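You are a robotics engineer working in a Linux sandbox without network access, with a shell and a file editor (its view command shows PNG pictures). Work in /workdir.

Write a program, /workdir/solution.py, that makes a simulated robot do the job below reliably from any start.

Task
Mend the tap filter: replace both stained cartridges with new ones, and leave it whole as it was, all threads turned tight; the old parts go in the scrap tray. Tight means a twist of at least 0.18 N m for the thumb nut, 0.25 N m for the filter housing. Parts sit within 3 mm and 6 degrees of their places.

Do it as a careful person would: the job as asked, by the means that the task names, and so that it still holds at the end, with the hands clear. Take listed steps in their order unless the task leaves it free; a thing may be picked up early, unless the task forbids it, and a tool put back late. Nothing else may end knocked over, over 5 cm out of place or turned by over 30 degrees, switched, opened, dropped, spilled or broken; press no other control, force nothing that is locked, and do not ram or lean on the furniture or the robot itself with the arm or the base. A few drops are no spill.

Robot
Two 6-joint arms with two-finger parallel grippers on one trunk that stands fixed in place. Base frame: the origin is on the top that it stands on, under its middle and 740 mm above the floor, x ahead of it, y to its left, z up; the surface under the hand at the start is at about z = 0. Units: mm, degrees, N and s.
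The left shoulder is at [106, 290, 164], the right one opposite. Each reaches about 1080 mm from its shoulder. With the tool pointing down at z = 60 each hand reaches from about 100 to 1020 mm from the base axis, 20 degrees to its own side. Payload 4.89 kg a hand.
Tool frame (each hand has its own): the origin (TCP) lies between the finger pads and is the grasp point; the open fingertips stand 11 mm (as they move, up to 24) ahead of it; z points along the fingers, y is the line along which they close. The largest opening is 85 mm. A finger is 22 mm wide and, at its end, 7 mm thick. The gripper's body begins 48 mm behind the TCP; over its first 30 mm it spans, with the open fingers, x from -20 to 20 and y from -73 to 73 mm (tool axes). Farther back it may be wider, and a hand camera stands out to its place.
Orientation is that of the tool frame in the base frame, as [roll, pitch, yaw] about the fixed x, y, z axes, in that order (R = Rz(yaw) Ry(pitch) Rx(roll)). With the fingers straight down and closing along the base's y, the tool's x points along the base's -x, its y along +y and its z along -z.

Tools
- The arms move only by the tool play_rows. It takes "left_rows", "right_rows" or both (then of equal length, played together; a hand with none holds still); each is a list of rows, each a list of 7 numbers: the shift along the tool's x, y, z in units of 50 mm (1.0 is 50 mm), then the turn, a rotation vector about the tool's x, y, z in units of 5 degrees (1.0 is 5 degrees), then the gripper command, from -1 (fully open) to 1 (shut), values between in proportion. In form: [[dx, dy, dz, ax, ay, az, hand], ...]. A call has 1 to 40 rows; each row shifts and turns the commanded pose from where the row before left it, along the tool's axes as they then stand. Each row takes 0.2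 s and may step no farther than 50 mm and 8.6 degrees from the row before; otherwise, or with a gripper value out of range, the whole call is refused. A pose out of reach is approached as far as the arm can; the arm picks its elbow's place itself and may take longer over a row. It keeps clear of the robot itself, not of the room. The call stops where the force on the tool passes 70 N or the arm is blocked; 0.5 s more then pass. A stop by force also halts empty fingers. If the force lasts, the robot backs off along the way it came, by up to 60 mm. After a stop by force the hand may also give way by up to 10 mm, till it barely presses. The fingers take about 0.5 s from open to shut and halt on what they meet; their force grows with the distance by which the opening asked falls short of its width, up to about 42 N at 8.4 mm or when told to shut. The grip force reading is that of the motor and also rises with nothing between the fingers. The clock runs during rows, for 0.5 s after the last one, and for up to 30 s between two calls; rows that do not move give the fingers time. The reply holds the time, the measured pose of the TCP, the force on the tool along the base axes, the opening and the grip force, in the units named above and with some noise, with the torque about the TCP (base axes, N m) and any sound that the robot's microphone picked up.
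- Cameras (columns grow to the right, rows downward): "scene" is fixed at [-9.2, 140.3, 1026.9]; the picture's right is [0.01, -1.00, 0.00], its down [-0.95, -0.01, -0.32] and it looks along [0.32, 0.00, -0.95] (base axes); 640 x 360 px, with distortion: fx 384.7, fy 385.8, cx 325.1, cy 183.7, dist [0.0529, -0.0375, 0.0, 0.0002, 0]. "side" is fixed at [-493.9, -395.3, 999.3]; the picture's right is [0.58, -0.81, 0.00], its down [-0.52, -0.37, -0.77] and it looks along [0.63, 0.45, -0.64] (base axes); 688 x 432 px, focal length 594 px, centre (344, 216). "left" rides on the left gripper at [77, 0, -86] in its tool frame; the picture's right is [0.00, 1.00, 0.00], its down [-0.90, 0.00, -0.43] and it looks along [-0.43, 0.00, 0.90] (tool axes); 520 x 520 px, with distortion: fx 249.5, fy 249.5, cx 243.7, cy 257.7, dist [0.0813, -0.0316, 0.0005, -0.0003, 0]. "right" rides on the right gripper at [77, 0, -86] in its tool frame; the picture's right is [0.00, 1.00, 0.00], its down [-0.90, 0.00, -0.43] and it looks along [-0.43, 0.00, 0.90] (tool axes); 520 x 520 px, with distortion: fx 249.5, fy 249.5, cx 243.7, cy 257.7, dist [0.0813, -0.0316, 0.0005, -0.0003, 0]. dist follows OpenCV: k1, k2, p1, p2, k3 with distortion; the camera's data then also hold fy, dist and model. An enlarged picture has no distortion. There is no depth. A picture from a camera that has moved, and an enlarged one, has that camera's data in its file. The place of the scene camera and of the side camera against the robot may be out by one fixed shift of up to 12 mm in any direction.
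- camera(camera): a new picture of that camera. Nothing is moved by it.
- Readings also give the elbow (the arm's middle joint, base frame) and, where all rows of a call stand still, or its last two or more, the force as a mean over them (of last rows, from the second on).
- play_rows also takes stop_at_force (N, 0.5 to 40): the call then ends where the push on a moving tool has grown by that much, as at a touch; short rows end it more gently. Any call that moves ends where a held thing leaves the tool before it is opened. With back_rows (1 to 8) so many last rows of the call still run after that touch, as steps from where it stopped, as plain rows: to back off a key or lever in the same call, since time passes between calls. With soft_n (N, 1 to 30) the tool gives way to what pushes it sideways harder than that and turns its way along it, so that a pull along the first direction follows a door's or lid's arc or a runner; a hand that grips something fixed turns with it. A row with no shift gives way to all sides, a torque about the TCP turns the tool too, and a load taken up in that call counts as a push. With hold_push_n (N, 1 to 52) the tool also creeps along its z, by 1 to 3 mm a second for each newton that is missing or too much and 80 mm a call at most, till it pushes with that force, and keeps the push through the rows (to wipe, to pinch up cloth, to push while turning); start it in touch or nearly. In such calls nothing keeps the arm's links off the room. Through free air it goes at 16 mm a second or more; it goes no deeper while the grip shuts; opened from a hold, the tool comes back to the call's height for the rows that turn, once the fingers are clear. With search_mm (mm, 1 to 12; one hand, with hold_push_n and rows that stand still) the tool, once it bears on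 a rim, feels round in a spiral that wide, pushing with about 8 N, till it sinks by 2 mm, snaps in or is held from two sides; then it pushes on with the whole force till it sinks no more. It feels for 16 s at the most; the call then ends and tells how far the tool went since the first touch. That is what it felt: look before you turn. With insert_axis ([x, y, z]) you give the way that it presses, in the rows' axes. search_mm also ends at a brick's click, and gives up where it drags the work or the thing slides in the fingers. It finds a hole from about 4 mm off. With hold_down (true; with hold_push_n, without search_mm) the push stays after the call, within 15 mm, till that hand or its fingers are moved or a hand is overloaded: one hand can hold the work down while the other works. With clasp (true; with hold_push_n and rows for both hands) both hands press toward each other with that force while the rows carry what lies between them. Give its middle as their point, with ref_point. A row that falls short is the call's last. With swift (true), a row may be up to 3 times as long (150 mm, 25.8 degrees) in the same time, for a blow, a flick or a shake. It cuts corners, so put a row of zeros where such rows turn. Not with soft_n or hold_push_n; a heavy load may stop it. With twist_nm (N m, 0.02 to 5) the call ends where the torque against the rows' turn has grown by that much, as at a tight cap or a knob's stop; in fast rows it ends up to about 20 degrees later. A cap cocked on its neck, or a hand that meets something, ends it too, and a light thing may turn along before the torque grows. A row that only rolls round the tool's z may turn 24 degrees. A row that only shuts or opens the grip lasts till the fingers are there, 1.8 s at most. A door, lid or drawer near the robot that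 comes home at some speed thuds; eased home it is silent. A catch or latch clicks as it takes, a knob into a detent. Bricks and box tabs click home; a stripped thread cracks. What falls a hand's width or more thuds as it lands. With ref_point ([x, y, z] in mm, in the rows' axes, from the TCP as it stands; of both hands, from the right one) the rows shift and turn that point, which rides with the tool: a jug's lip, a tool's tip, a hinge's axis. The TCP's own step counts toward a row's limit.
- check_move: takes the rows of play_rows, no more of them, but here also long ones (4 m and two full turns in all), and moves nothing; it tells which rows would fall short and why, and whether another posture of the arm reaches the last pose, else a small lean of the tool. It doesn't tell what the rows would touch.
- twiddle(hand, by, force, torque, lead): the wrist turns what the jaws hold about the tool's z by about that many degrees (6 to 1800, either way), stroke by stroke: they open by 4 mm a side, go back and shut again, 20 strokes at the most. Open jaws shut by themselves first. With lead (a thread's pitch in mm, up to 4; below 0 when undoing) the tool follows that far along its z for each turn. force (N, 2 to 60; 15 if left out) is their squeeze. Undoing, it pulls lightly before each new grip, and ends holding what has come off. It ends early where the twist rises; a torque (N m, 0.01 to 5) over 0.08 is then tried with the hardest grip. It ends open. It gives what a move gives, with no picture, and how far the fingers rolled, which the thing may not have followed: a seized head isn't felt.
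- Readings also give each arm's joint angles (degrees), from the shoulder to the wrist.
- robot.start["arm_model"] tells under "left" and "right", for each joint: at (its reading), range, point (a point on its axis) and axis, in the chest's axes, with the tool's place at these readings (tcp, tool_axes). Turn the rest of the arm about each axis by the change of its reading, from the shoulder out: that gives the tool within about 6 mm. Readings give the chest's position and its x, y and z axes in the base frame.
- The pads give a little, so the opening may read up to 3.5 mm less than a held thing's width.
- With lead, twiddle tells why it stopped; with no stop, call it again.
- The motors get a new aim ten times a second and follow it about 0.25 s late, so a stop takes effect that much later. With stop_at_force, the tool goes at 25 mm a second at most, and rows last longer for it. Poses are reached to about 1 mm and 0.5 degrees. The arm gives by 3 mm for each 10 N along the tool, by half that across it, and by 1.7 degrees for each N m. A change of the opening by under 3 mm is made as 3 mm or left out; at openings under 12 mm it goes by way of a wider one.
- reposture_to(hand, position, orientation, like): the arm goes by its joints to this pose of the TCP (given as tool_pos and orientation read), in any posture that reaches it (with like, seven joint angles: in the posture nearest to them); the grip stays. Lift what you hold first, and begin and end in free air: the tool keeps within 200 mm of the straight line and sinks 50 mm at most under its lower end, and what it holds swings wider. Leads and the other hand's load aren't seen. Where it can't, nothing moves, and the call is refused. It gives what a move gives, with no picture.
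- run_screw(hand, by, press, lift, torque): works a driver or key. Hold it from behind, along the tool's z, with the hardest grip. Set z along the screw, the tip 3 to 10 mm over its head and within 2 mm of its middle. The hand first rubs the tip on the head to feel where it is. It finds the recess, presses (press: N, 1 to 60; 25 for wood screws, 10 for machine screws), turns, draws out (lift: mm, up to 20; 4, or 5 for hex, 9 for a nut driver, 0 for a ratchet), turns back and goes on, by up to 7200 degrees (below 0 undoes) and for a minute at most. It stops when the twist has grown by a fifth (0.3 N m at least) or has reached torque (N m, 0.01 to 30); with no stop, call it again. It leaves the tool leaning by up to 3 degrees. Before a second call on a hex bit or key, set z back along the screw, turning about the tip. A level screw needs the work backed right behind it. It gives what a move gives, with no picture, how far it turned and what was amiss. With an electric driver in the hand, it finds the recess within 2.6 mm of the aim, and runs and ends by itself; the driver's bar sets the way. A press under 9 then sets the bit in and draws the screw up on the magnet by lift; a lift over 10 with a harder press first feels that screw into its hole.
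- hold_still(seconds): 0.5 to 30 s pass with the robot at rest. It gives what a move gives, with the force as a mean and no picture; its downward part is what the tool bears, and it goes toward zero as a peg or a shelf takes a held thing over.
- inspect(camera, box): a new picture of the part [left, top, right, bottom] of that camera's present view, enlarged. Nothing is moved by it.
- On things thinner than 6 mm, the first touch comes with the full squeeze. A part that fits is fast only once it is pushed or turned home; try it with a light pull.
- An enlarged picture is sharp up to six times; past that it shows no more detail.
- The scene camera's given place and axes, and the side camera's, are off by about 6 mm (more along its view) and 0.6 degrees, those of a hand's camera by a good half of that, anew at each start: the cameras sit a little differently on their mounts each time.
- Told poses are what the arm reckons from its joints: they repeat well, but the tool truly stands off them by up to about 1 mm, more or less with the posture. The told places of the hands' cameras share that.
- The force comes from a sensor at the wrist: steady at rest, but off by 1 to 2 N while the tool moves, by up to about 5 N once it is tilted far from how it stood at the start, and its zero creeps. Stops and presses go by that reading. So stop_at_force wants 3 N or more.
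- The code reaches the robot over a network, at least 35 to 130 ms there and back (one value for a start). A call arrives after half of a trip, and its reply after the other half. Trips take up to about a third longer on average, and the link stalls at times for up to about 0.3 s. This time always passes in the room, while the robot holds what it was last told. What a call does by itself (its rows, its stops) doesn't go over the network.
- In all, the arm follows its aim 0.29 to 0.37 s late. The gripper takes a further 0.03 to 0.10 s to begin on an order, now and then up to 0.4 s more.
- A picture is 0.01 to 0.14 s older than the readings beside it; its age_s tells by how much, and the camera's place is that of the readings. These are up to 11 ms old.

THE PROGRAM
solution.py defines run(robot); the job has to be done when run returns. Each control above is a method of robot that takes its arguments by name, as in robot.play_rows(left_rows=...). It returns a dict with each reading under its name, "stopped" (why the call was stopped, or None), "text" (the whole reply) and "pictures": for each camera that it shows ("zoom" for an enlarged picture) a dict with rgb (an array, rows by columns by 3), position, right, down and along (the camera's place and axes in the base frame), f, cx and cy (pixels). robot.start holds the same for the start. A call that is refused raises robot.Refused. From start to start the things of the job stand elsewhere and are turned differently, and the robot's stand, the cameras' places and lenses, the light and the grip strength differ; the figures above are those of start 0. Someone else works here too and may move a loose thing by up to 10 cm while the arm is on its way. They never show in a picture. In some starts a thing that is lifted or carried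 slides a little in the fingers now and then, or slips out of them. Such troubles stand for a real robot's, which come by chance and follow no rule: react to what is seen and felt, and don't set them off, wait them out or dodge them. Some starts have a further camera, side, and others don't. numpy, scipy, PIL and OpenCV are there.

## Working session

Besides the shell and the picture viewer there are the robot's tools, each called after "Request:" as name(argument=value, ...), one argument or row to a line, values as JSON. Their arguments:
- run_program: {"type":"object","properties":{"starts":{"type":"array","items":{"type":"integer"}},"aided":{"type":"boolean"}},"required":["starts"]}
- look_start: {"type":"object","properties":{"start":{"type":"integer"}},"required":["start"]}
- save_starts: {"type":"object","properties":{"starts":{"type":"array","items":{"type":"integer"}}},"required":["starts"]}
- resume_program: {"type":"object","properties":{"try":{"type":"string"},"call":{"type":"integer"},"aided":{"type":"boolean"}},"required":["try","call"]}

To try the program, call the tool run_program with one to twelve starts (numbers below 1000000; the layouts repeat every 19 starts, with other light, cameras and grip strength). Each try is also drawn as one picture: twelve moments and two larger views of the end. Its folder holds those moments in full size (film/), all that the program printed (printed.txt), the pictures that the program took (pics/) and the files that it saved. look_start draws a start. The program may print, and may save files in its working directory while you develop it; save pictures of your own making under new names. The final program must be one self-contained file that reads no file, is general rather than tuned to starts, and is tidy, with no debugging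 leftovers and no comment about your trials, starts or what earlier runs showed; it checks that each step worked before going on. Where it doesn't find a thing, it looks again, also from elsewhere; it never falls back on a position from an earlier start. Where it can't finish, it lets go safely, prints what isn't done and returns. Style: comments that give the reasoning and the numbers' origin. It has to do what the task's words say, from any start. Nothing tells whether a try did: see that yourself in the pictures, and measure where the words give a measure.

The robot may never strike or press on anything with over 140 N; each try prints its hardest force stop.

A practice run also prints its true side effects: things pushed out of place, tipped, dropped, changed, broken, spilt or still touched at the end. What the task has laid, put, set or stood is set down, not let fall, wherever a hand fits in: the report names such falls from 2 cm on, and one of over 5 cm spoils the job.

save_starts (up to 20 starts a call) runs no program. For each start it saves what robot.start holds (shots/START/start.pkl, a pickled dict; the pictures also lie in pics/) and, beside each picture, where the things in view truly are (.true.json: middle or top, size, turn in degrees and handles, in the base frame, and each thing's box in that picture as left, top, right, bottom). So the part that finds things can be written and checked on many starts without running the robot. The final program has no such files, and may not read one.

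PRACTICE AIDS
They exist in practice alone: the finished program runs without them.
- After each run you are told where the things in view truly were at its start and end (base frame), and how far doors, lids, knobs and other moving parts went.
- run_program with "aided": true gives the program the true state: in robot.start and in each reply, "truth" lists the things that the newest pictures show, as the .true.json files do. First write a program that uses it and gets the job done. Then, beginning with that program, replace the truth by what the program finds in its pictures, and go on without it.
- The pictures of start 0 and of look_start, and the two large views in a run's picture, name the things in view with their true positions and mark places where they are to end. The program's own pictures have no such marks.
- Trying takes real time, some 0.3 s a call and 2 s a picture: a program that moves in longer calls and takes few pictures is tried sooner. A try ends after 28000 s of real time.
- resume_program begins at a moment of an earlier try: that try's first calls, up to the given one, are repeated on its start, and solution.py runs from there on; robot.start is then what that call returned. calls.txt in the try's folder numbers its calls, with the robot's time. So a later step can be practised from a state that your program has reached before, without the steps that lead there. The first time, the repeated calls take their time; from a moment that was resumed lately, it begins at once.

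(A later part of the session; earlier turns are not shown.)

View /workdir/dev/m1.png

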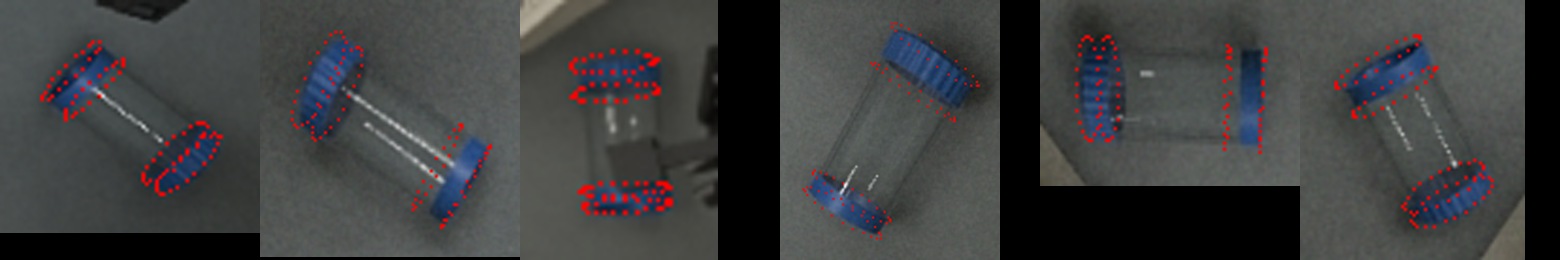

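```bash
cd /workdir && wc -l src/*.py && cat src/a_head.py src/b_view.py
```

```text
  133 src/a_head.py
  161 src/b2_fit.py
  243 src/b_view.py
  265 src/c_motion.py
  297 src/d_bench.py
  471 src/e_job.py
 1570 total
"""Mend the tap filter: open it, swap the two stained cartridges, close it tight.

The filter is a stack on a rod: four cartridges, a thumb nut, and a housing screwed
over them. One hand takes the stack apart, lays the stained cartridges in the tray
and builds it up again in the same order. The other hand keeps out of the way and
only passes on what the first cannot reach.

Lengths are in mm, angles in degrees, forces in N and twists in N m, all in the
robot's base frame unless a comment says otherwise.
"""
from collections import namedtuple
from itertools import chain

import cv2
import numpy as np
from scipy.optimize import least_squares, minimize
from scipy.spatial import Delaunay, cKDTree
from scipy.spatial.distance import cdist
from scipy.spatial.transform import Rotation

# ---------------------------------------------------------------------------
# The filter and the things around it. Sizes are measured on the parts, by camera
# and by touch; heights count from the table top. A part's "foot" is the middle of
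# its underside.
# ---------------------------------------------------------------------------

# radius, height: of the whole part. width: where the fingers hold it.
# tips: height of the fingertips over the part's foot in that hold.
Shape = namedtuple("Shape", "radius height width tips")
CARTRIDGE = Shape(21.0, 17.0, 42.0, 3.5)        # tips stay off the cartridge below
CARTRIDGES = ("stained", "resin", "carbon", "new")
SHAPES = {
    **{kind: CARTRIDGE for kind in CARTRIDGES},
    "nut": Shape(20.0, 15.0, 30.0, 4.8),        # by the knob, just over the flange
    "housing": Shape(30.0, 104.5, 57.0, 80.0),  # the fluted cap at mid pad
}

SEAT_Z = 50.0       # the lowest cartridge rests here
STUD_TOP_Z = 130.0  # end of the threaded stud on the rod
CLEAR_Z = 153.0     # a foot at this height passes over the stud and the nut
LEVELS = 4          # cartridges on the rod

# The filter's base stands on a plate, with a pipe fitting toward either end.
PLATE_HALF, PLATE_TOP = np.array([75.0, 45.0]), 3.0
BASE_RADIUS, FITTING_REACH, FITTING_TOP = 35.0, 62.0, 32.0

# foot: height of the part's foot when tight. turns: from first bite to tight.
# twist: the task's 0.18 and 0.25, and over half as much again, for the reading's scatter.
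Thread = namedtuple("Thread", "foot pitch turns twist")
THREADS = {"nut": Thread(118.0, 1.25, 6.0, 0.30), "housing": Thread(40.0, 2.0, 3.0, 0.40)}

TRAY_HALF = np.array([75.0, 55.0])
TRAY_HEIGHT, TRAY_FLOOR = 28.0, 4.0
TRAY_CORNERS = np.array([(x * (TRAY_HALF[0] - inset), y * (TRAY_HALF[1] - inset), z)
                         for z, inset in ((TRAY_HEIGHT, 0.0), (0.0, 4.0))
                         for x, y in ((1, 1), (1, -1), (-1, -1), (-1, 1))])

# The leaflet is an A3 card propped up like a tent, 30 degrees off upright. These
# are the ends of its front edge, its ridge and its back edge; x points backward.
LEAFLET_CORNERS = np.array([(x, y, z) for x, z in ((0.0, 0.0), (148.0, 263.0), (193.0, 0.0))
                            for y in (-210.0, 210.0)])

# The table's x points across it, toward the wall that it stands against. Another
# wall may pass 150 mm off either end.
TABLE_HALF = np.array([450.0, 700.0])
WALLS = ((0.0, 450.0), (90.0, 850.0), (-90.0, 850.0))  # bearing and distance

UP = np.array([0.0, 0.0, 1.0])
LEVEL = np.eye(3)[:2]


class Trouble(Exception):
    """A step did not work; it may be tried again after a new look."""


def heading(angle):
    """Level unit vector at this angle from the base's x."""
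    return np.array([np.cos(np.radians(angle)), np.sin(np.radians(angle)), 0.0])


def bearing(v):
    return float(np.degrees(np.arctan2(v[1], v[0])))


def wrap(angle):
    return (angle + 180.0) % 360.0 - 180.0


def at(xy, z):
    return np.array([xy[0], xy[1], z], float)


def apart(a, b):
    """Distance as seen from above."""
    return float(np.hypot(a[0] - b[0], a[1] - b[1]))


def turned(vector):
    """Rotation matrix of a rotation vector in degrees."""
    return Rotation.from_rotvec(vector, degrees=True).as_matrix()


def placed(points, place, z):
    """A thing's own points, for the thing at place = (x, y, yaw) on a top at z."""
    x, y, yaw = place
    return np.asarray(points) @ [heading(yaw), heading(yaw + 90.0), UP] + [x, y, z]


def inside(points, place, half):
    """Whether a point (or which of many) lies over the rectangle of these half sides."""
    offsets = np.asarray(points)[..., :2] - place[:2]
    sides = np.column_stack([heading(place[2]), heading(place[2] + 90.0)])[:2]
    return np.all(np.abs(offsets @ sides) < half, axis=-1)


def circle(centre, radius, count=24):
    angle = np.linspace(0, 2 * np.pi, count, endpoint=False)
    return centre + radius * np.column_stack([np.cos(angle), np.sin(angle), 0 * angle])


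def drum(foot, radius, height):
    """Points about 6 mm apart on the wall and top of an upright cylinder."""
    rings = [(radius, z) for z in np.arange(0.0, height, 6.0)]
    rings += [(r, height) for r in np.arange(radius, 0.0, -6.0)]
    return np.vstack([circle(foot + UP * z, r, int(r) + 3) for r, z in rings])


def beads(a, b, radius):
    """Overlapping balls (x, y, z, radius) that stand for a rod from a to b."""
    count = int(np.linalg.norm(np.subtract(b, a)) / (0.7 * radius)) + 2
    return np.column_stack([np.linspace(a, b, count), np.full(count, radius)])


# ---------------------------------------------------------------------------
# Seeing
# ---------------------------------------------------------------------------

class View:
    """A picture and its camera.

    mount corrects the camera's told place and axes. The colours are divided by grey,
    the table's colour in this camera, which takes out its cast and brightness.
    """

    def __init__(self, picture, mount, grey=1.0):
        self.picture = picture
        self.rgb = (picture["rgb"] / grey).astype(np.float32)
        self.shown = np.ones(self.rgb.shape[:2], np.float32)
        self.remount(mount)

    def remount(self, mount):
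        told = np.column_stack([self.picture[k] for k in ("right", "down", "along")])
        self.position = self.picture["position"] + told @ mount[:3]
        self.axes = told @ turned(mount[3:])

    def pixels(self, points):
        lens = self.picture
        q = (np.asarray(points) - self.position) @ self.axes
        depth = np.maximum(q[..., 2], 1.0)
        x, y = q[..., 0] / depth, q[..., 1] / depth
        k1, k2, p1, p2, k3 = lens.get("dist", np.zeros(5))
        r2 = np.minimum(x * x + y * y, 2.5)  # past the corners the polynomial folds back
        gain = 1 + r2 * (k1 + r2 * (k2 + r2 * k3))
        u = (x * gain + 2 * p1 * x * y + p2 * (r2 + 2 * x * x)) * lens["f"]
        v = (y * gain + 2 * p2 * x * y + p1 * (r2 + 2 * y * y)) * lens.get("fy", lens["f"])
        return np.clip(np.stack([u + lens["cx"], v + lens["cy"]], -1), -9000, 9000)

    def scale(self, points):
        """Pixels to the mm at these points."""
        return self.picture["f"] / np.maximum((points - self.position) @ self.axes[:, 2], 1.0)

    def sight_axes(self, point):
        """Steps of 1 mm across the line of sight to point, and of 3 mm along it."""
        sight = point - self.position
        return [self.axes[:, 0], self.axes[:, 1], 3.0 * sight / np.linalg.norm(sight)]

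    def sample(self, points, image=None):
        """The picture (or a map of its size) at a 2-D array of points; 0 outside it."""
        return cv2.remap(self.rgb if image is None else image,
                         self.pixels(points).astype(np.float32), None, cv2.INTER_LINEAR)

    def hide(self, balls):
        """Strike what these balls cover from shown."""
        balls = balls[(balls[:, :3] - self.position) @ self.axes[:, 2] > 2 * balls[:, 3]]
        radii = balls[:, 3] * self.scale(balls[:, :3])
        for (u, v), radius in zip(self.pixels(balls[:, :3]), radii):
            cv2.circle(self.shown, (int(u), int(v)), int(radius) + 2, 0.0, -1)


# Hue range and least saturation of the coloured things, with room for sheen and shade.
COLOURS = {"tray": (-20, 13, 0.35), "stained": (15, 42, 0.28), "nut": (34, 62, 0.5),
           "resin": (110, 180, 0.25), "housing": (206, 250, 0.27)}


def coloured(kind, rgb, table=None):
    """Which pixels have this kind's colour.

    White and black count against table, the brightness around them. Without that
    they may have any that deep shade gives the one and sheen the other.
    """
    hue, saturation, value = cv2.split(cv2.cvtColor(rgb, cv2.COLOR_RGB2HSV))
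    white, black = (0.35, 0.95) if table is None else (1.25 * table, 0.78 * table)
    if kind == "new":
        return (saturation < 0.25) & (value > white)
    if kind == "carbon":
        return (saturation < 0.3) & (value < black) & (value > 0.05)
    # Paper has a tenth more red than blue in any light, where the table has them alike.
    warm = rgb[..., 0] > 1.05 * rgb[..., 2]
    if kind == "paper":
        return (saturation < 0.18) & (value > 1.0) & warm
    if kind == "table":
        return (saturation < 0.15) & (value > 0.45) & ~warm
    low, high, least = COLOURS[kind]
    return ((hue - low) % 360 < high - low) & (saturation > least) & (value > 0.25)


def background(rgb, pixels):
    """The brightness that prevails within a square of so many pixels round each."""
    return cv2.medianBlur(np.uint8(np.clip(100 * rgb.max(-1), 40, 255)), pixels) / 100.0


def face_share(view, kind, foot):
    """The share of an upright part's top face that has the colour of its kind."""
    shape = SHAPES[kind]
    face = [circle(foot + UP * shape.height, share * shape.width) for share in (0.27, 0.38)]
    return float(coloured(kind, view.sample(np.array(face))).mean())


CELL = 2.5  # of a plan: about one pixel of the scene camera


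def plan_grid(z):
    """The points of a plan, at height z, of all that the arms reach."""
    x, y = np.meshgrid(np.arange(-300, 800, CELL), np.arange(-700, 700, CELL))
    return np.dstack([x, y, np.full(x.shape, z)])


def blobs(view, kind, z, radius):
    """Round patches of a kind's colour at height z, the best first.

    A patch scores the share of its disc that is coloured, less that of a ring
    around it.
    """
    grid = plan_grid(z)
    plan = view.sample(grid)
    mask = coloured(kind, plan, background(plan, 35)) * view.sample(grid, view.shown)
    half = int((radius + 14.0) / CELL)
    out = CELL * np.hypot(*np.mgrid[-half:half + 1, -half:half + 1])
    disc, ring = out <= radius, (out > radius + 4.0) & (out <= radius + 14.0)
    score = cv2.filter2D(mask, -1, disc / disc.sum() - ring / ring.sum())
    found = []
    while score.max() > 0.22 and len(found) < 6:
        row, column = np.unravel_index(score.argmax(), score.shape)
        found.append(grid[row, column])
        cv2.circle(score, (int(column), int(row)), half, 0.0, -1)
    return found


class Evidence:
    """A view whose pixels vote for (+1) or against (-1) their showing a thing."""

    def __init__(self, view, votes):
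        self.view = view
        votes = votes * view.shown
        self.sums = np.cumsum(np.dstack([votes, np.abs(votes)]), axis=1, dtype=np.float32)
        self.sums[[0, -1]] = 0.0

    def within(self, points):
        """For the outline of a convex thing: the sum of the votes in it, the area that
        votes at all, and its whole area, each in about square mm of the table.

        By Green's theorem the sums are integrals of the row sums round the outline.
        """
        view = self.view
        points = points[(points - view.position) @ view.axes[:, 2] > 30.0]
        if len(points) < 3:
            return np.zeros(3)
        hull = cv2.convexHull(view.pixels(points).astype(np.float32))
        edges = np.roll(hull, -1, 0) - hull
        shares = np.linspace(0.01, 0.99, 50, dtype=np.float32)[:, None]
        sums = cv2.remap(self.sums, hull + edges * shares, None, cv2.INTER_LINEAR,
                         borderMode=cv2.BORDER_REPLICATE)
        in_pixels = np.r_[edges[:, 0, 1] @ sums.mean(1), cv2.contourArea(hull)]
        return in_pixels * (view.position[2] / view.picture["f"]) ** 2


def fit_outline(evidence, pieces, z, guesses):
    """The place (x, y, yaw) at which a thing of convex pieces covers the most votes, and
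    its tally. What the pictures leave open stays as in the first guess."""

    def tally(place):
        return sum(votes.within(placed(piece, place, z)) for votes in evidence for piece in pieces)

    def loss(place):
        return min(np.linalg.norm(np.subtract(place, guesses[0])), 40.0) * 5.0 - tally(place)[0]

    simplex = np.vstack([np.zeros(3), 10.0 * np.eye(3)])
    fits = [minimize(loss, guess, method="Nelder-Mead",
                     options={"initial_simplex": guess + simplex, "xatol": 0.2, "fatol": 1.0}).x
            for guess in sorted(guesses, key=loss)[:8]]
    place = min(fits, key=loss)
    return place, tally(place)


def see_tray(view, z, before=None):
    """The tray's place, if a third of it shows at least; else None."""
    guesses = [] if before is None else [before]
    guesses += [(x, y, yaw) for x, y, _ in blobs(view, "tray", z + TRAY_HEIGHT / 2, 72.0)[:2]
                for yaw in range(0, 180, 20)]
    if not guesses:
        return None
    votes = coloured("tray", view.rgb) - 1.0 * coloured("table", view.rgb)
    place, (won, cast, area) = fit_outline([Evidence(view, votes)], [TRAY_CORNERS], z, guesses)
    return place if won > 0.85 * cast and cast > area / 3 else None


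def see_lying(view, kind, z):
    """The place of a part that lies on its side, with its top toward the yaw; or None."""
    shape = SHAPES[kind]
    # The coloured stretches of its wall: the housing's ring and cap, or all of it.
    bands = np.array([(0.0, 12.0), (83.0, 104.5)] if kind == "housing" else [(0.0, shape.height)])
    bands -= shape.height / 2
    pieces = [np.vstack([circle(UP * end, shape.radius) for end in band])[:, ::-1] for band in bands]
    guesses = [(*(patch - bands[-1].mean() * heading(yaw))[:2], yaw)
               for patch in blobs(view, kind, z + shape.radius, 0.8 * shape.radius)[:2]
               for yaw in range(0, 360, 20)]
    if not guesses:
        return None
    own = coloured(kind, view.rgb, background(view.rgb, 121))
    evidence = Evidence(view, np.where(own, 1.0, -0.6))  # the hole shows what is behind
    place, (won, _, area) = fit_outline([evidence], pieces, z + shape.radius, guesses)
    # A larger outline gains on a larger thing of that colour, but loses on the part.
    larger = sum(evidence.within(placed(1.6 * piece - 0.6 * piece.mean(0), place, z + shape.radius))
                 for piece in pieces)
    return place if won > max(0.45 * area, larger[0] + 0.4 * area) else None


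def see_leaflet(views, table, z):
    """The leaflet's place on the table, or None."""
    evidence = []
    for view in views:  # drawings take up a third of the paper, so a vote against counts half
        paper = coloured("paper", cv2.GaussianBlur(view.rgb, (0, 0), 1.0))
        evidence.append(Evidence(view, np.where(paper, 1.0, -0.5)))
    face = np.linspace(LEAFLET_CORNERS[[0, 1, 3, 2]], LEAFLET_CORNERS[[1, 3, 2, 0]], 6, False)
    middles = placed([(x, y, 0) for x in range(-360, 361, 90) for y in range(-540, 541, 90)],
                     table, z)
    guesses = [(*(middle - 96.0 * heading(yaw))[:2], yaw)
               for middle in middles for yaw in range(0, 360, 20)]
    place, (won, cast, _) = fit_outline(evidence, [face.reshape(-1, 3)], z, guesses)
    found = won > max(0.3 * cast, 100.0 ** 2) and inside(place, table, TABLE_HALF)
    return place if found else None


def see_table(views, near):
    """The place of the table top, whose middle lies toward that point on it."""
    cell, half = 10.0, 110
    plans = {}
    for yaw in range(0, 180, 2):
        across, along = cell * np.mgrid[-half:half + 1, -half:half + 1]
        grid = placed(np.dstack([along, across, 0 * along]), (*near[:2], yaw), near[2])
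        plans[yaw] = grid, np.zeros(along.shape, np.float32)
    for view in views:  # floor and walls are browner than the table; paper and black don't vote
        rgb = cv2.GaussianBlur(view.rgb, (0, 0), 1.0)
        brown = (rgb[..., 0] > 1.2 * rgb[..., 2]) & (rgb[..., 0] > 0.3)
        votes = np.float32(coloured("table", rgb) - 1.0 * brown) * view.shown
        for grid, plan in plans.values():
            plan += view.sample(grid, votes)
    options = []
    for yaw, (grid, plan) in plans.items():
        size = tuple(int(side) for side in 2 * TABLE_HALF / cell + 1)
        score = cv2.boxFilter(plan, -1, size, normalize=False, borderType=cv2.BORDER_CONSTANT)
        score -= 0.1 * np.linalg.norm(grid - near, axis=-1)
        options.append((score.max(), *grid.reshape(-1, 3)[score.argmax(), :2], yaw))
    return np.array(max(options)[1:])
```

```bash
cd /workdir && cat src/b2_fit.py src/c_motion.py
```

```text
# The circular edges by which an upright part is measured: radius, height over its
# foot, number of flutes, and the side of it, seen from the camera, that shows well.
Rim = namedtuple("Rim", "radius z flutes side")
CARTRIDGE_RIMS = [Rim(21.0, 16.2, 0, "all"), Rim(6.7, 16.2, 0, "all"), Rim(21.0, 0.8, 0, "near")]
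RIMS = {
    "nut": [Rim(14.4, 14.4, 12, "all"), Rim(4.3, 15.0, 0, "all"), Rim(20.0, 0.5, 0, "near")],
    "housing": [Rim(28.0, 102.2, 24, "far")],
}


def rim_points(view, kind, foot, held):
    """Points on a part's visible rims: outward direction, radius, height, flutes."""
    angles, rims = [], []
    toward = np.radians(bearing(view.position - foot))
    for rim in RIMS.get(kind, CARTRIDGE_RIMS):
        angle = np.linspace(0, 2 * np.pi, int(24 + 4 * rim.radius), endpoint=False)
        beyond = np.cos(angle - toward) * apart(view.position, foot) - rim.radius
        keep = {"near": beyond > 18.0, "far": beyond < 0.0, "all": angle >= 0}[rim.side]
        if held:  # the fingers hide what is next to them
            sideways = np.cos(angle - np.radians(bearing(view.axes[:, 0]))) * rim.radius
            keep &= np.abs(sideways) < SHAPES[kind].width / 2 - 2.5
        angles += list(angle[keep])
        rims += [rim[:3]] * int(keep.sum())
    angles = np.array(angles)
    return (np.column_stack([np.cos(angles), np.sin(angles), 0 * angles]), *np.array(rims).T)


def fit_rims(view, kind, foot, ways, reach, held=False):
    """Shift an upright part until its rims lie on the picture's edges.

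    It may move by up to reach from foot along each of the directions in ways.
    Gives its foot and the share of its rims that lies on an edge.
    """
    ways = np.array(ways, float)
    out, radius, z, flutes = rim_points(view, kind, foot, held)
    model = out * radius[:, None] + UP * z[:, None]
    per_mm = float(view.scale(foot + UP * SHAPES[kind].height))
    tone = np.log(view.rgb + 0.2)  # so that edges on the black cartridge count too

    # Coarsely: the shift, in steps of 1 mm, with most contrast across the rims.
    soft = cv2.GaussianBlur(tone, (0, 0), max(0.8, 0.35 * per_mm))
    ticks = np.arange(-reach, reach + 0.5)
    shifts = np.stack(np.meshgrid(*[ticks] * len(ways)), -1).reshape(-1, len(ways))
    points = foot + (shifts @ ways)[:, None] + model
    step = view.sample(points + out, soft) - view.sample(points - out, soft)
    shift = shifts[np.tanh(np.linalg.norm(step, axis=-1) / 0.3).mean(1).argmax()]

    # Finely: the sharpest edge next to each rim point that has the part's colour on the
    # side of its face, then least squares. Flutes are a ripple on the radius, whose two
    # phases are fitted along.
    onto_face = 0.7 * out * np.where(radius < 10.0, 1.0, -1.0)[:, None]
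    sharp = cv2.GaussianBlur(tone, (0, 0), max(0.8, 0.2 * per_mm))
    guess = np.r_[shift, 0.0, 0.0]
    for span in (2.2, 1.5):
        offsets = np.arange(-span, span + 0.01, 0.1)
        centre = foot + guess[:-2] @ ways
        lines = (centre + model)[:, None] + out[:, None] * offsets[:, None]
        nudge = 0.25 * out[:, None]
        slope = np.linalg.norm(
            view.sample(lines + nudge, sharp) - view.sample(lines - nudge, sharp), axis=-1)
        own = coloured(kind, view.sample(lines + onto_face[:, None]))
        best = (slope * np.where(own, 1.0, 0.3)).argmax(1)
        weight = np.tanh(slope.max(1) / 0.08) * (best > 0) * (best < len(offsets) - 1)
        rays = lines[np.arange(len(best)), best] - view.position

        def misfit(g):
            middle = foot + g[:-2] @ ways
            length = (middle[2] + z - view.position[2]) / rays[:, 2]
            dx, dy, _ = (view.position + rays * length[:, None] - middle).T
            phase = flutes * np.arctan2(dy, dx)
            ripple = (flutes > 0) * (g[-2] * np.cos(phase) + g[-1] * np.sin(phase))
            return np.hypot(dx, dy) - radius - ripple

        guess = least_squares(lambda g: weight * misfit(g), guess,
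                              loss="soft_l1", f_scale=0.25).x
    return foot + guess[:-2] @ ways, float(np.mean(weight * (np.abs(misfit(guess)) < 0.6)))


class Camera:
    """One camera, with what has been learnt of its mount and its colours."""

    def __init__(self, robot, name, hand=None):
        self.robot, self.name, self.hand = robot, name, hand
        self.mount = np.zeros(6)  # shift and turn from the told place, in its own axes
        self.first = View(robot.start["pictures"][name], self.mount)
        self.first_pose = (hand.position, hand.axes) if hand else None
        self.grey, self.grey_samples = np.median(self.first.rgb, (0, 1)), 0

    def wide(self, table, balls):
        """A whole picture, with the balls hidden. table holds points of the table top;
        the picture that has shown most of them sets the camera's grey."""
        picture = self.robot.camera(camera=self.name)["pictures"][self.name]
        view = View(picture, self.mount)
        view.hide(balls)
        samples = view.sample(table)[view.sample(table, view.shown) > 0.99] + 1.0
        if len(samples) > self.grey_samples:  # the commonest tint among them is the table's
            tints = samples / samples.mean(1, keepdims=True)
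            alike = max(cdist(tints, tints) < 0.025, key=np.count_nonzero)
            if alike.sum() > self.grey_samples:
                self.grey, self.grey_samples = samples[alike].mean(0), alike.sum()
        view.rgb /= self.grey
        view.shown *= self.grey_samples > 60  # with fewer, its colours are not to be trusted
        return view

    def zoom(self, kind, foot, margin):
        """An enlarged picture of a part at foot; None if that is out of view."""
        shape = SHAPES[kind]
        points = np.vstack([circle(foot + UP * rim.z, shape.radius + margin)
                            for rim in RIMS.get(kind, CARTRIDGE_RIMS)])
        if self.hand:  # carry the points along to where the hand took the first picture
            position, axes = self.first_pose
            points = (points - self.hand.position) @ self.hand.axes @ axes.T + position
        self.first.remount(self.mount)
        pixels = self.first.pixels(points)
        inside = np.clip(pixels, 0, self.first.rgb.shape[1::-1])
        if np.mean(inside == pixels) < 0.9:
            return None
        box = [int(edge) for edge in (*inside.min(0), *inside.max(0))]
        picture = self.robot.inspect(camera=self.name, box=box)["pictures"]["zoom"]
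        return View(picture, self.mount, self.grey)

    def measure(self, kind, foot, ways=LEVEL, reach=12, held=False, least=0.45):
        """The foot of an upright part of this kind near foot; None unless the share least
        of its rims lies on edges and its face has its colour."""
        view = self.zoom(kind, foot, reach + 6.0)
        if view is None:
            return None
        foot, quality = fit_rims(view, kind, foot, ways, reach, held)
        return foot if quality > least and face_share(view, kind, foot) > 0.5 else None

    def calibrate(self, views, foot):
        """Learn the mount from views of the housing's cap; gives the housing's foot.

        The height of foot is known by touch. A view gives the cap's direction to
        about 0.15 mm and, by its size, its distance to about 1 mm. The mount is held
        near its told place by the stated scatter of 3.5 mm and 0.35 degrees.
        """
        rise = UP * RIMS["housing"][0].z
        sightings = []
        for view in views:
            found, _ = fit_rims(view, "housing", foot, LEVEL, 16)
            found, quality = fit_rims(view, "housing", found, view.sight_axes(found + rise), 4)
            if quality > 0.5:
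                sightings.append((view, (found + rise - view.position) @ view.axes))

        def misfit(g):
            errors = [g[:3] / 3.5, g[3:6] / 0.35]
            for view, seen in sightings:
                view.remount(g[:6])
                miss = (at(g[6:], foot[2]) + rise - view.position) @ view.axes - seen
                along = seen * (miss @ seen) / (seen @ seen)
                errors.append((miss - along) / 0.15 + along / 1.0)
            return np.concatenate(errors)

        fit = least_squares(misfit, np.r_[self.mount, foot[:2]], loss="soft_l1", f_scale=2.0)
        if len(sightings) < len(views) - 1 or np.sqrt(np.mean(fit.fun ** 2)) > 3.0:
            raise Trouble("the views of the housing's cap do not agree")
        self.mount = fit.x[:6]
        return at(fit.x[6:], foot[2])


# ---------------------------------------------------------------------------
# Moving
# ---------------------------------------------------------------------------

ROLL_LIMIT = 165.0  # the last joint ends at 175
PALM = 48.0         # the gripper's body begins this far behind the TCP

# The robot's camera mast, between the arms: its foot, its bracket and its pole.
MAST = np.vstack([beads((0, 0, 10), (0, 0, 55), 47.0), beads((-110, 14, 92), (52, 14, 92), 20.0),
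                  beads((-110, -14, 92), (52, -14, 92), 20.0),
                  beads((-10, 0, 100), (-160, 0, 780), 24.0)])


def tip_reach(opening):
    """How far the fingertips stand ahead of the TCP: they swing on 57 mm links,
    from 11 mm when open to 24 mm when nearly shut."""
    return np.sqrt(57.15 ** 2 - (opening / 2 - 6.5) ** 2) - 33.1


class Pose(namedtuple("Pose", "p yaw tilt")):
    """A tool pose whose fingers close along a level line.

    yaw is the bearing of the camera's side of the hand; it is not wrapped, so it
    also tells which way round the wrist gets there. tilt leans the hand from
    upright so that the camera rises.
    """

    @property
    def axes(self):
        h, t = heading(self.yaw), np.radians(self.tilt)
        x, z = np.cos(t) * h + np.sin(t) * UP, np.sin(t) * h - np.cos(t) * UP
        return np.column_stack([x, [h[1], -h[0], 0.0], z])

    def at_height(self, z):
        return self._replace(p=at(self.p, z))

    def raised(self, dz):
        return self.at_height(self.p[2] + dz)

    def toward(self, other, share):
        return Pose(*(a + (b - a) * share for a, b in zip(self, other)))


def steps(start, end, mm, degrees, eased=False):
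    """Poses from start (left out) to end, no farther apart than mm and degrees."""
    turn = np.hypot(end.yaw - start.yaw, end.tilt - start.tilt)
    count = max(1, int(np.ceil(max(np.linalg.norm(end.p - start.p) / mm, turn / degrees))))
    speeds = [0.25, 0.6] + [1.0] * (count - 1) + [0.6, 0.25] if eased else [1.0] * count
    return [start.toward(end, share) for share in np.cumsum(speeds) / np.sum(speeds)]


def gripper_balls(opening):
    """Balls, in tool axes, that cover the fingers, the knuckles and the camera."""
    half, tip = opening / 2, tip_reach(opening)
    finger = [(x, half + r - 1, tip - back, r)
              for x in (-7, 0, 7) for back, r in ((4, 5), (13, 6), (23, 8))]
    finger += [(0, half + 11, tip - 40, 17), (0, 0.6 * half + 25, tip - 60, 21),
               (0, 51, -66, 24), (0, 20, -72, 27)]
    finger = np.array(finger, float)
    camera = [(84, 0, -100, 30), (55, 0, -115, 22), (-38, 0, -108, 30)]
    return np.vstack([finger, finger * [1, -1, 1, 1], camera])


class Hold(namedtuple("Hold", "tilt offset")):
    """How an upright part sits in a hand: the hand's tilt, and its foot in tool axes."""

    @classmethod
    def on(cls, shape, tilt, tips):
        """The hold with the lowest corner of the fingers, which are 22 mm wide, tips
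        over the part's foot. The part's axis crosses them 10 mm before their end."""
        sin, cos = np.sin(np.radians(tilt)), np.cos(np.radians(tilt))
        drop = tips + 10.0 * cos + 11.0 * abs(sin)
        return cls(tilt, np.array([-drop * sin, 0.0, tip_reach(shape.width) - 10.0 + drop * cos]))

    def pose(self, foot, yaw):
        return Pose(foot - Pose(foot, yaw, self.tilt).axes @ self.offset, yaw, self.tilt)

    def foot(self, pose):
        return pose.p + pose.axes @ self.offset


class Hand:
    """One arm: its commanded pose, its latest readings and its shape."""

    def __init__(self, robot, name):
        self.robot, self.name, self.reply = robot, name, robot.start
        self.side = 1.0 if name == "left" else -1.0
        self.base = (np.array(robot.start["arm_model"][name]["point"][0])
                     + robot.start["chest position"])
        self.opening = 85.0           # as commanded
        self.load = self.hold = None  # the part that it carries, and how
        self.camera = Camera(robot, name, self)
        self.resync()

    def read(self, what):
        return np.array(self.reply[f"{self.name}_{what}"], float)

    @property
    def position(self):
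        return self.read("tool_pos")

    @property
    def axes(self):
        return Rotation.from_euler("xyz", self.read("orientation"), degrees=True).as_matrix()

    @property
    def width(self):
        return float(self.read("grip_width"))

    def resync(self):
        """Take the measured pose for the commanded one, as the robot does at a stop."""
        self.sent = self.position, self.axes
        yaw = bearing(self.axes[:, 1]) + 90.0
        tilt = np.degrees(np.arctan2(self.axes[2, 0], -self.axes[2, 2]))
        self.aim = self.pose(self.position, yaw, tilt if abs(tilt) > 4.0 else 0.0)

    # The arm's shape. Link lengths are those of robot.start["arm_model"].

    def joints(self, pose):
        """Elbow, the three wrist joints and the direction of the shoulder's
        offset; None where the arm cannot take the pose."""
        z = pose.axes[:, 2]
        wrist3 = pose.p - 242.0 * z
        out = apart(wrist3, self.base)
        if out < 150.0:
            return None
        swing = bearing(wrist3 - self.base) + self.side * np.degrees(np.arcsin(134.0 / out))
        inward = heading(swing - 90.0 * self.side)
        link = self.side * np.cross(inward, z)
        wrist2 = wrist3 - 100.0 * link / np.linalg.norm(link)
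        wrist1 = wrist2 - 127.0 * inward
        chord = wrist1 - 7.0 * inward - self.base
        length = np.linalg.norm(chord)
        if not 100.0 < length < 805.0:
            return None
        along = (425.0 ** 2 - 392.0 ** 2 + length ** 2) / (2 * length)
        across = self.side * np.cross(inward, chord) * np.sqrt(425.0 ** 2 - along ** 2)
        elbow = self.base + 7.0 * inward + (chord * along + across) / length
        return elbow, wrist1, wrist2, wrist3, inward

    def neutral_yaw(self, xy):
        """The yaw of an upright hand at xy with its last joint at mid range."""
        out = max(apart(xy, self.base), 150.0)
        swing = wrap(bearing(at(xy, 0) - self.base) + 60.0 * self.side) - 60.0 * self.side
        return swing + self.side * np.degrees(np.arcsin(134.0 / out)) + 180.0

    def pose(self, p, yaw, tilt=0.0):
        """That pose, with its yaw unwrapped into the last joint's range."""
        neutral = self.neutral_yaw(p - 242.0 * Pose(p, yaw, tilt).axes[:, 2])
        return Pose(np.array(p, float), neutral + wrap(yaw - neutral), tilt)

    def roll(self, pose):
        return pose.yaw - self.neutral_yaw(pose.p - 242.0 * pose.axes[:, 2])

    def balls(self, pose):
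        """Balls that cover the hand and arm in that pose; None if out of reach."""
        joints = self.joints(pose)
        if joints is None:
            return None
        elbow, wrist1, wrist2, wrist3, inward = joints
        axes = pose.axes
        hand = gripper_balls(self.load.shape.width if self.load else self.opening)
        hand[:, :3] = pose.p + hand[:, :3] @ axes.T
        return np.vstack([
            hand,
            beads(pose.p - 115.0 * axes[:, 2], wrist3, 46.0),
            beads(wrist3, wrist2, 62.0), beads(wrist2, wrist1, 62.0),
            beads(wrist1, elbow, 55.0),
            beads(elbow + 131.0 * inward, self.base + 138.0 * inward, 70.0)])

    def body(self):
        """Balls that cover the whole arm as it stands, with its base."""
        return np.vstack([self.balls(self.aim), beads(at(self.base, 0), self.base, 76.0)])

    # Rows.

    def rows(self, poses):
        p, axes = self.sent
        command = float(np.clip(1.0 - self.opening / 42.5, -1.0, 1.0))
        rows = []
        for pose in poses:
            shift = axes.T @ (pose.p - p) / 50.0
            turn = Rotation.from_matrix(axes.T @ pose.axes).as_rotvec(degrees=True) / 5.0
            rows.append([*np.round(shift, 6).tolist(), *np.round(turn, 6).tolist(), command])
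            p, axes = pose.p, pose.axes
        return rows

    def can_follow(self, corners):
        """Whether the robot reckons that the arm gets along this way."""
        poses = [pose for a, b in zip([self.aim] + corners, corners)
                 for pose in steps(a, b, 300.0, 60.0)]
        try:
            reply = self.robot.check_move(**{f"{self.name}_rows": self.rows(poses)})
        except self.robot.Refused:
            return False
        return "every row is in reach" in reply["text"]

    def play(self, poses, **guard):
        """Play one row a pose. True if the guard (a touch or a twist) ended it."""
        for first in range(0, len(poses), 40):
            part, start = poses[first:first + 40], self.aim
            try:
                self.reply = self.robot.play_rows(**{f"{self.name}_rows": self.rows(part)}, **guard)
            except self.robot.Refused as refusal:
                raise Trouble(str(refusal)) from refusal
            stopped = self.reply["stopped"]
            if stopped:
                self.resync()
                way = part[-1].p - start.p
                if "row's line" in stopped and start[1:] == part[-1][1:] and way.any():
                    self.aim = start.toward(part[-1], (self.position - start.p) @ way / (way @ way))
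                    self.sent = self.aim.p, self.aim.axes
                if guard and "asked" in stopped:
                    return True
                raise Trouble(stopped)
            self.aim = part[-1]
            self.sent = self.aim.p, self.aim.axes
            if self.load and not self.holds(self.load):
                raise Trouble("it has slipped from the fingers")
        return False

    def move(self, *corners):
        """Go through free air and come to rest; slow ends keep the corners sharp."""
        poses = [self.aim]
        for corner in corners:
            if np.linalg.norm(corner.p - poses[-1].p) > 0.05 or corner[1:] != poses[-1][1:]:
                poses += steps(poses[-1], corner, 36.0 if self.load else 48.0, 8.3, eased=True)
        self.play(poses + [corners[-1]])
        if np.linalg.norm(self.position - self.aim.p) > 6.0:
            self.resync()
            raise Trouble(f"the {self.name} hand fell short of its aim")
        self.trim()

    def trim(self):
        """At rest in free air, take out what the tool is off its aim: a stop leaves the
        commanded pose known to no better than the arm gives."""
        if np.linalg.norm(self.position - self.aim.p) > 0.7:
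            self.sent = self.position, self.axes
            self.play([self.aim] * 2)

    def feel(self, pose, force, speed=25.0):
        """Go straight to pose at speed (mm/s). True if it met that force on the way."""
        return self.play(steps(self.aim, pose, 0.2 * speed, 2.0), stop_at_force=force)

    def spin(self, yaw, rise=0.0, **guard):
        """Roll the upright hand to yaw as fast as rows may, rising as it goes."""
        end = self.aim.raised(rise)._replace(yaw=yaw)
        return self.play([self.aim, *steps(self.aim, end, 1.0, 23.0), end], **guard)

    def search(self):
        """Press the load straight down, feeling round for the place where it sinks."""
        self.reply = self.robot.play_rows(
            **{f"{self.name}_rows": self.rows([self.aim] * 2)}, hold_push_n=9, search_mm=4,
            insert_axis=(-UP @ self.aim.axes).tolist())
        self.resync()

    def grip(self, opening):
        self.opening = opening
        self.play([self.aim] * 2)

    def holds(self, part):
        """Whether the opening is the part's width, less up to 3.5 mm that the pads give."""
        return -3.5 < self.width - part.shape.width < 2.0
```

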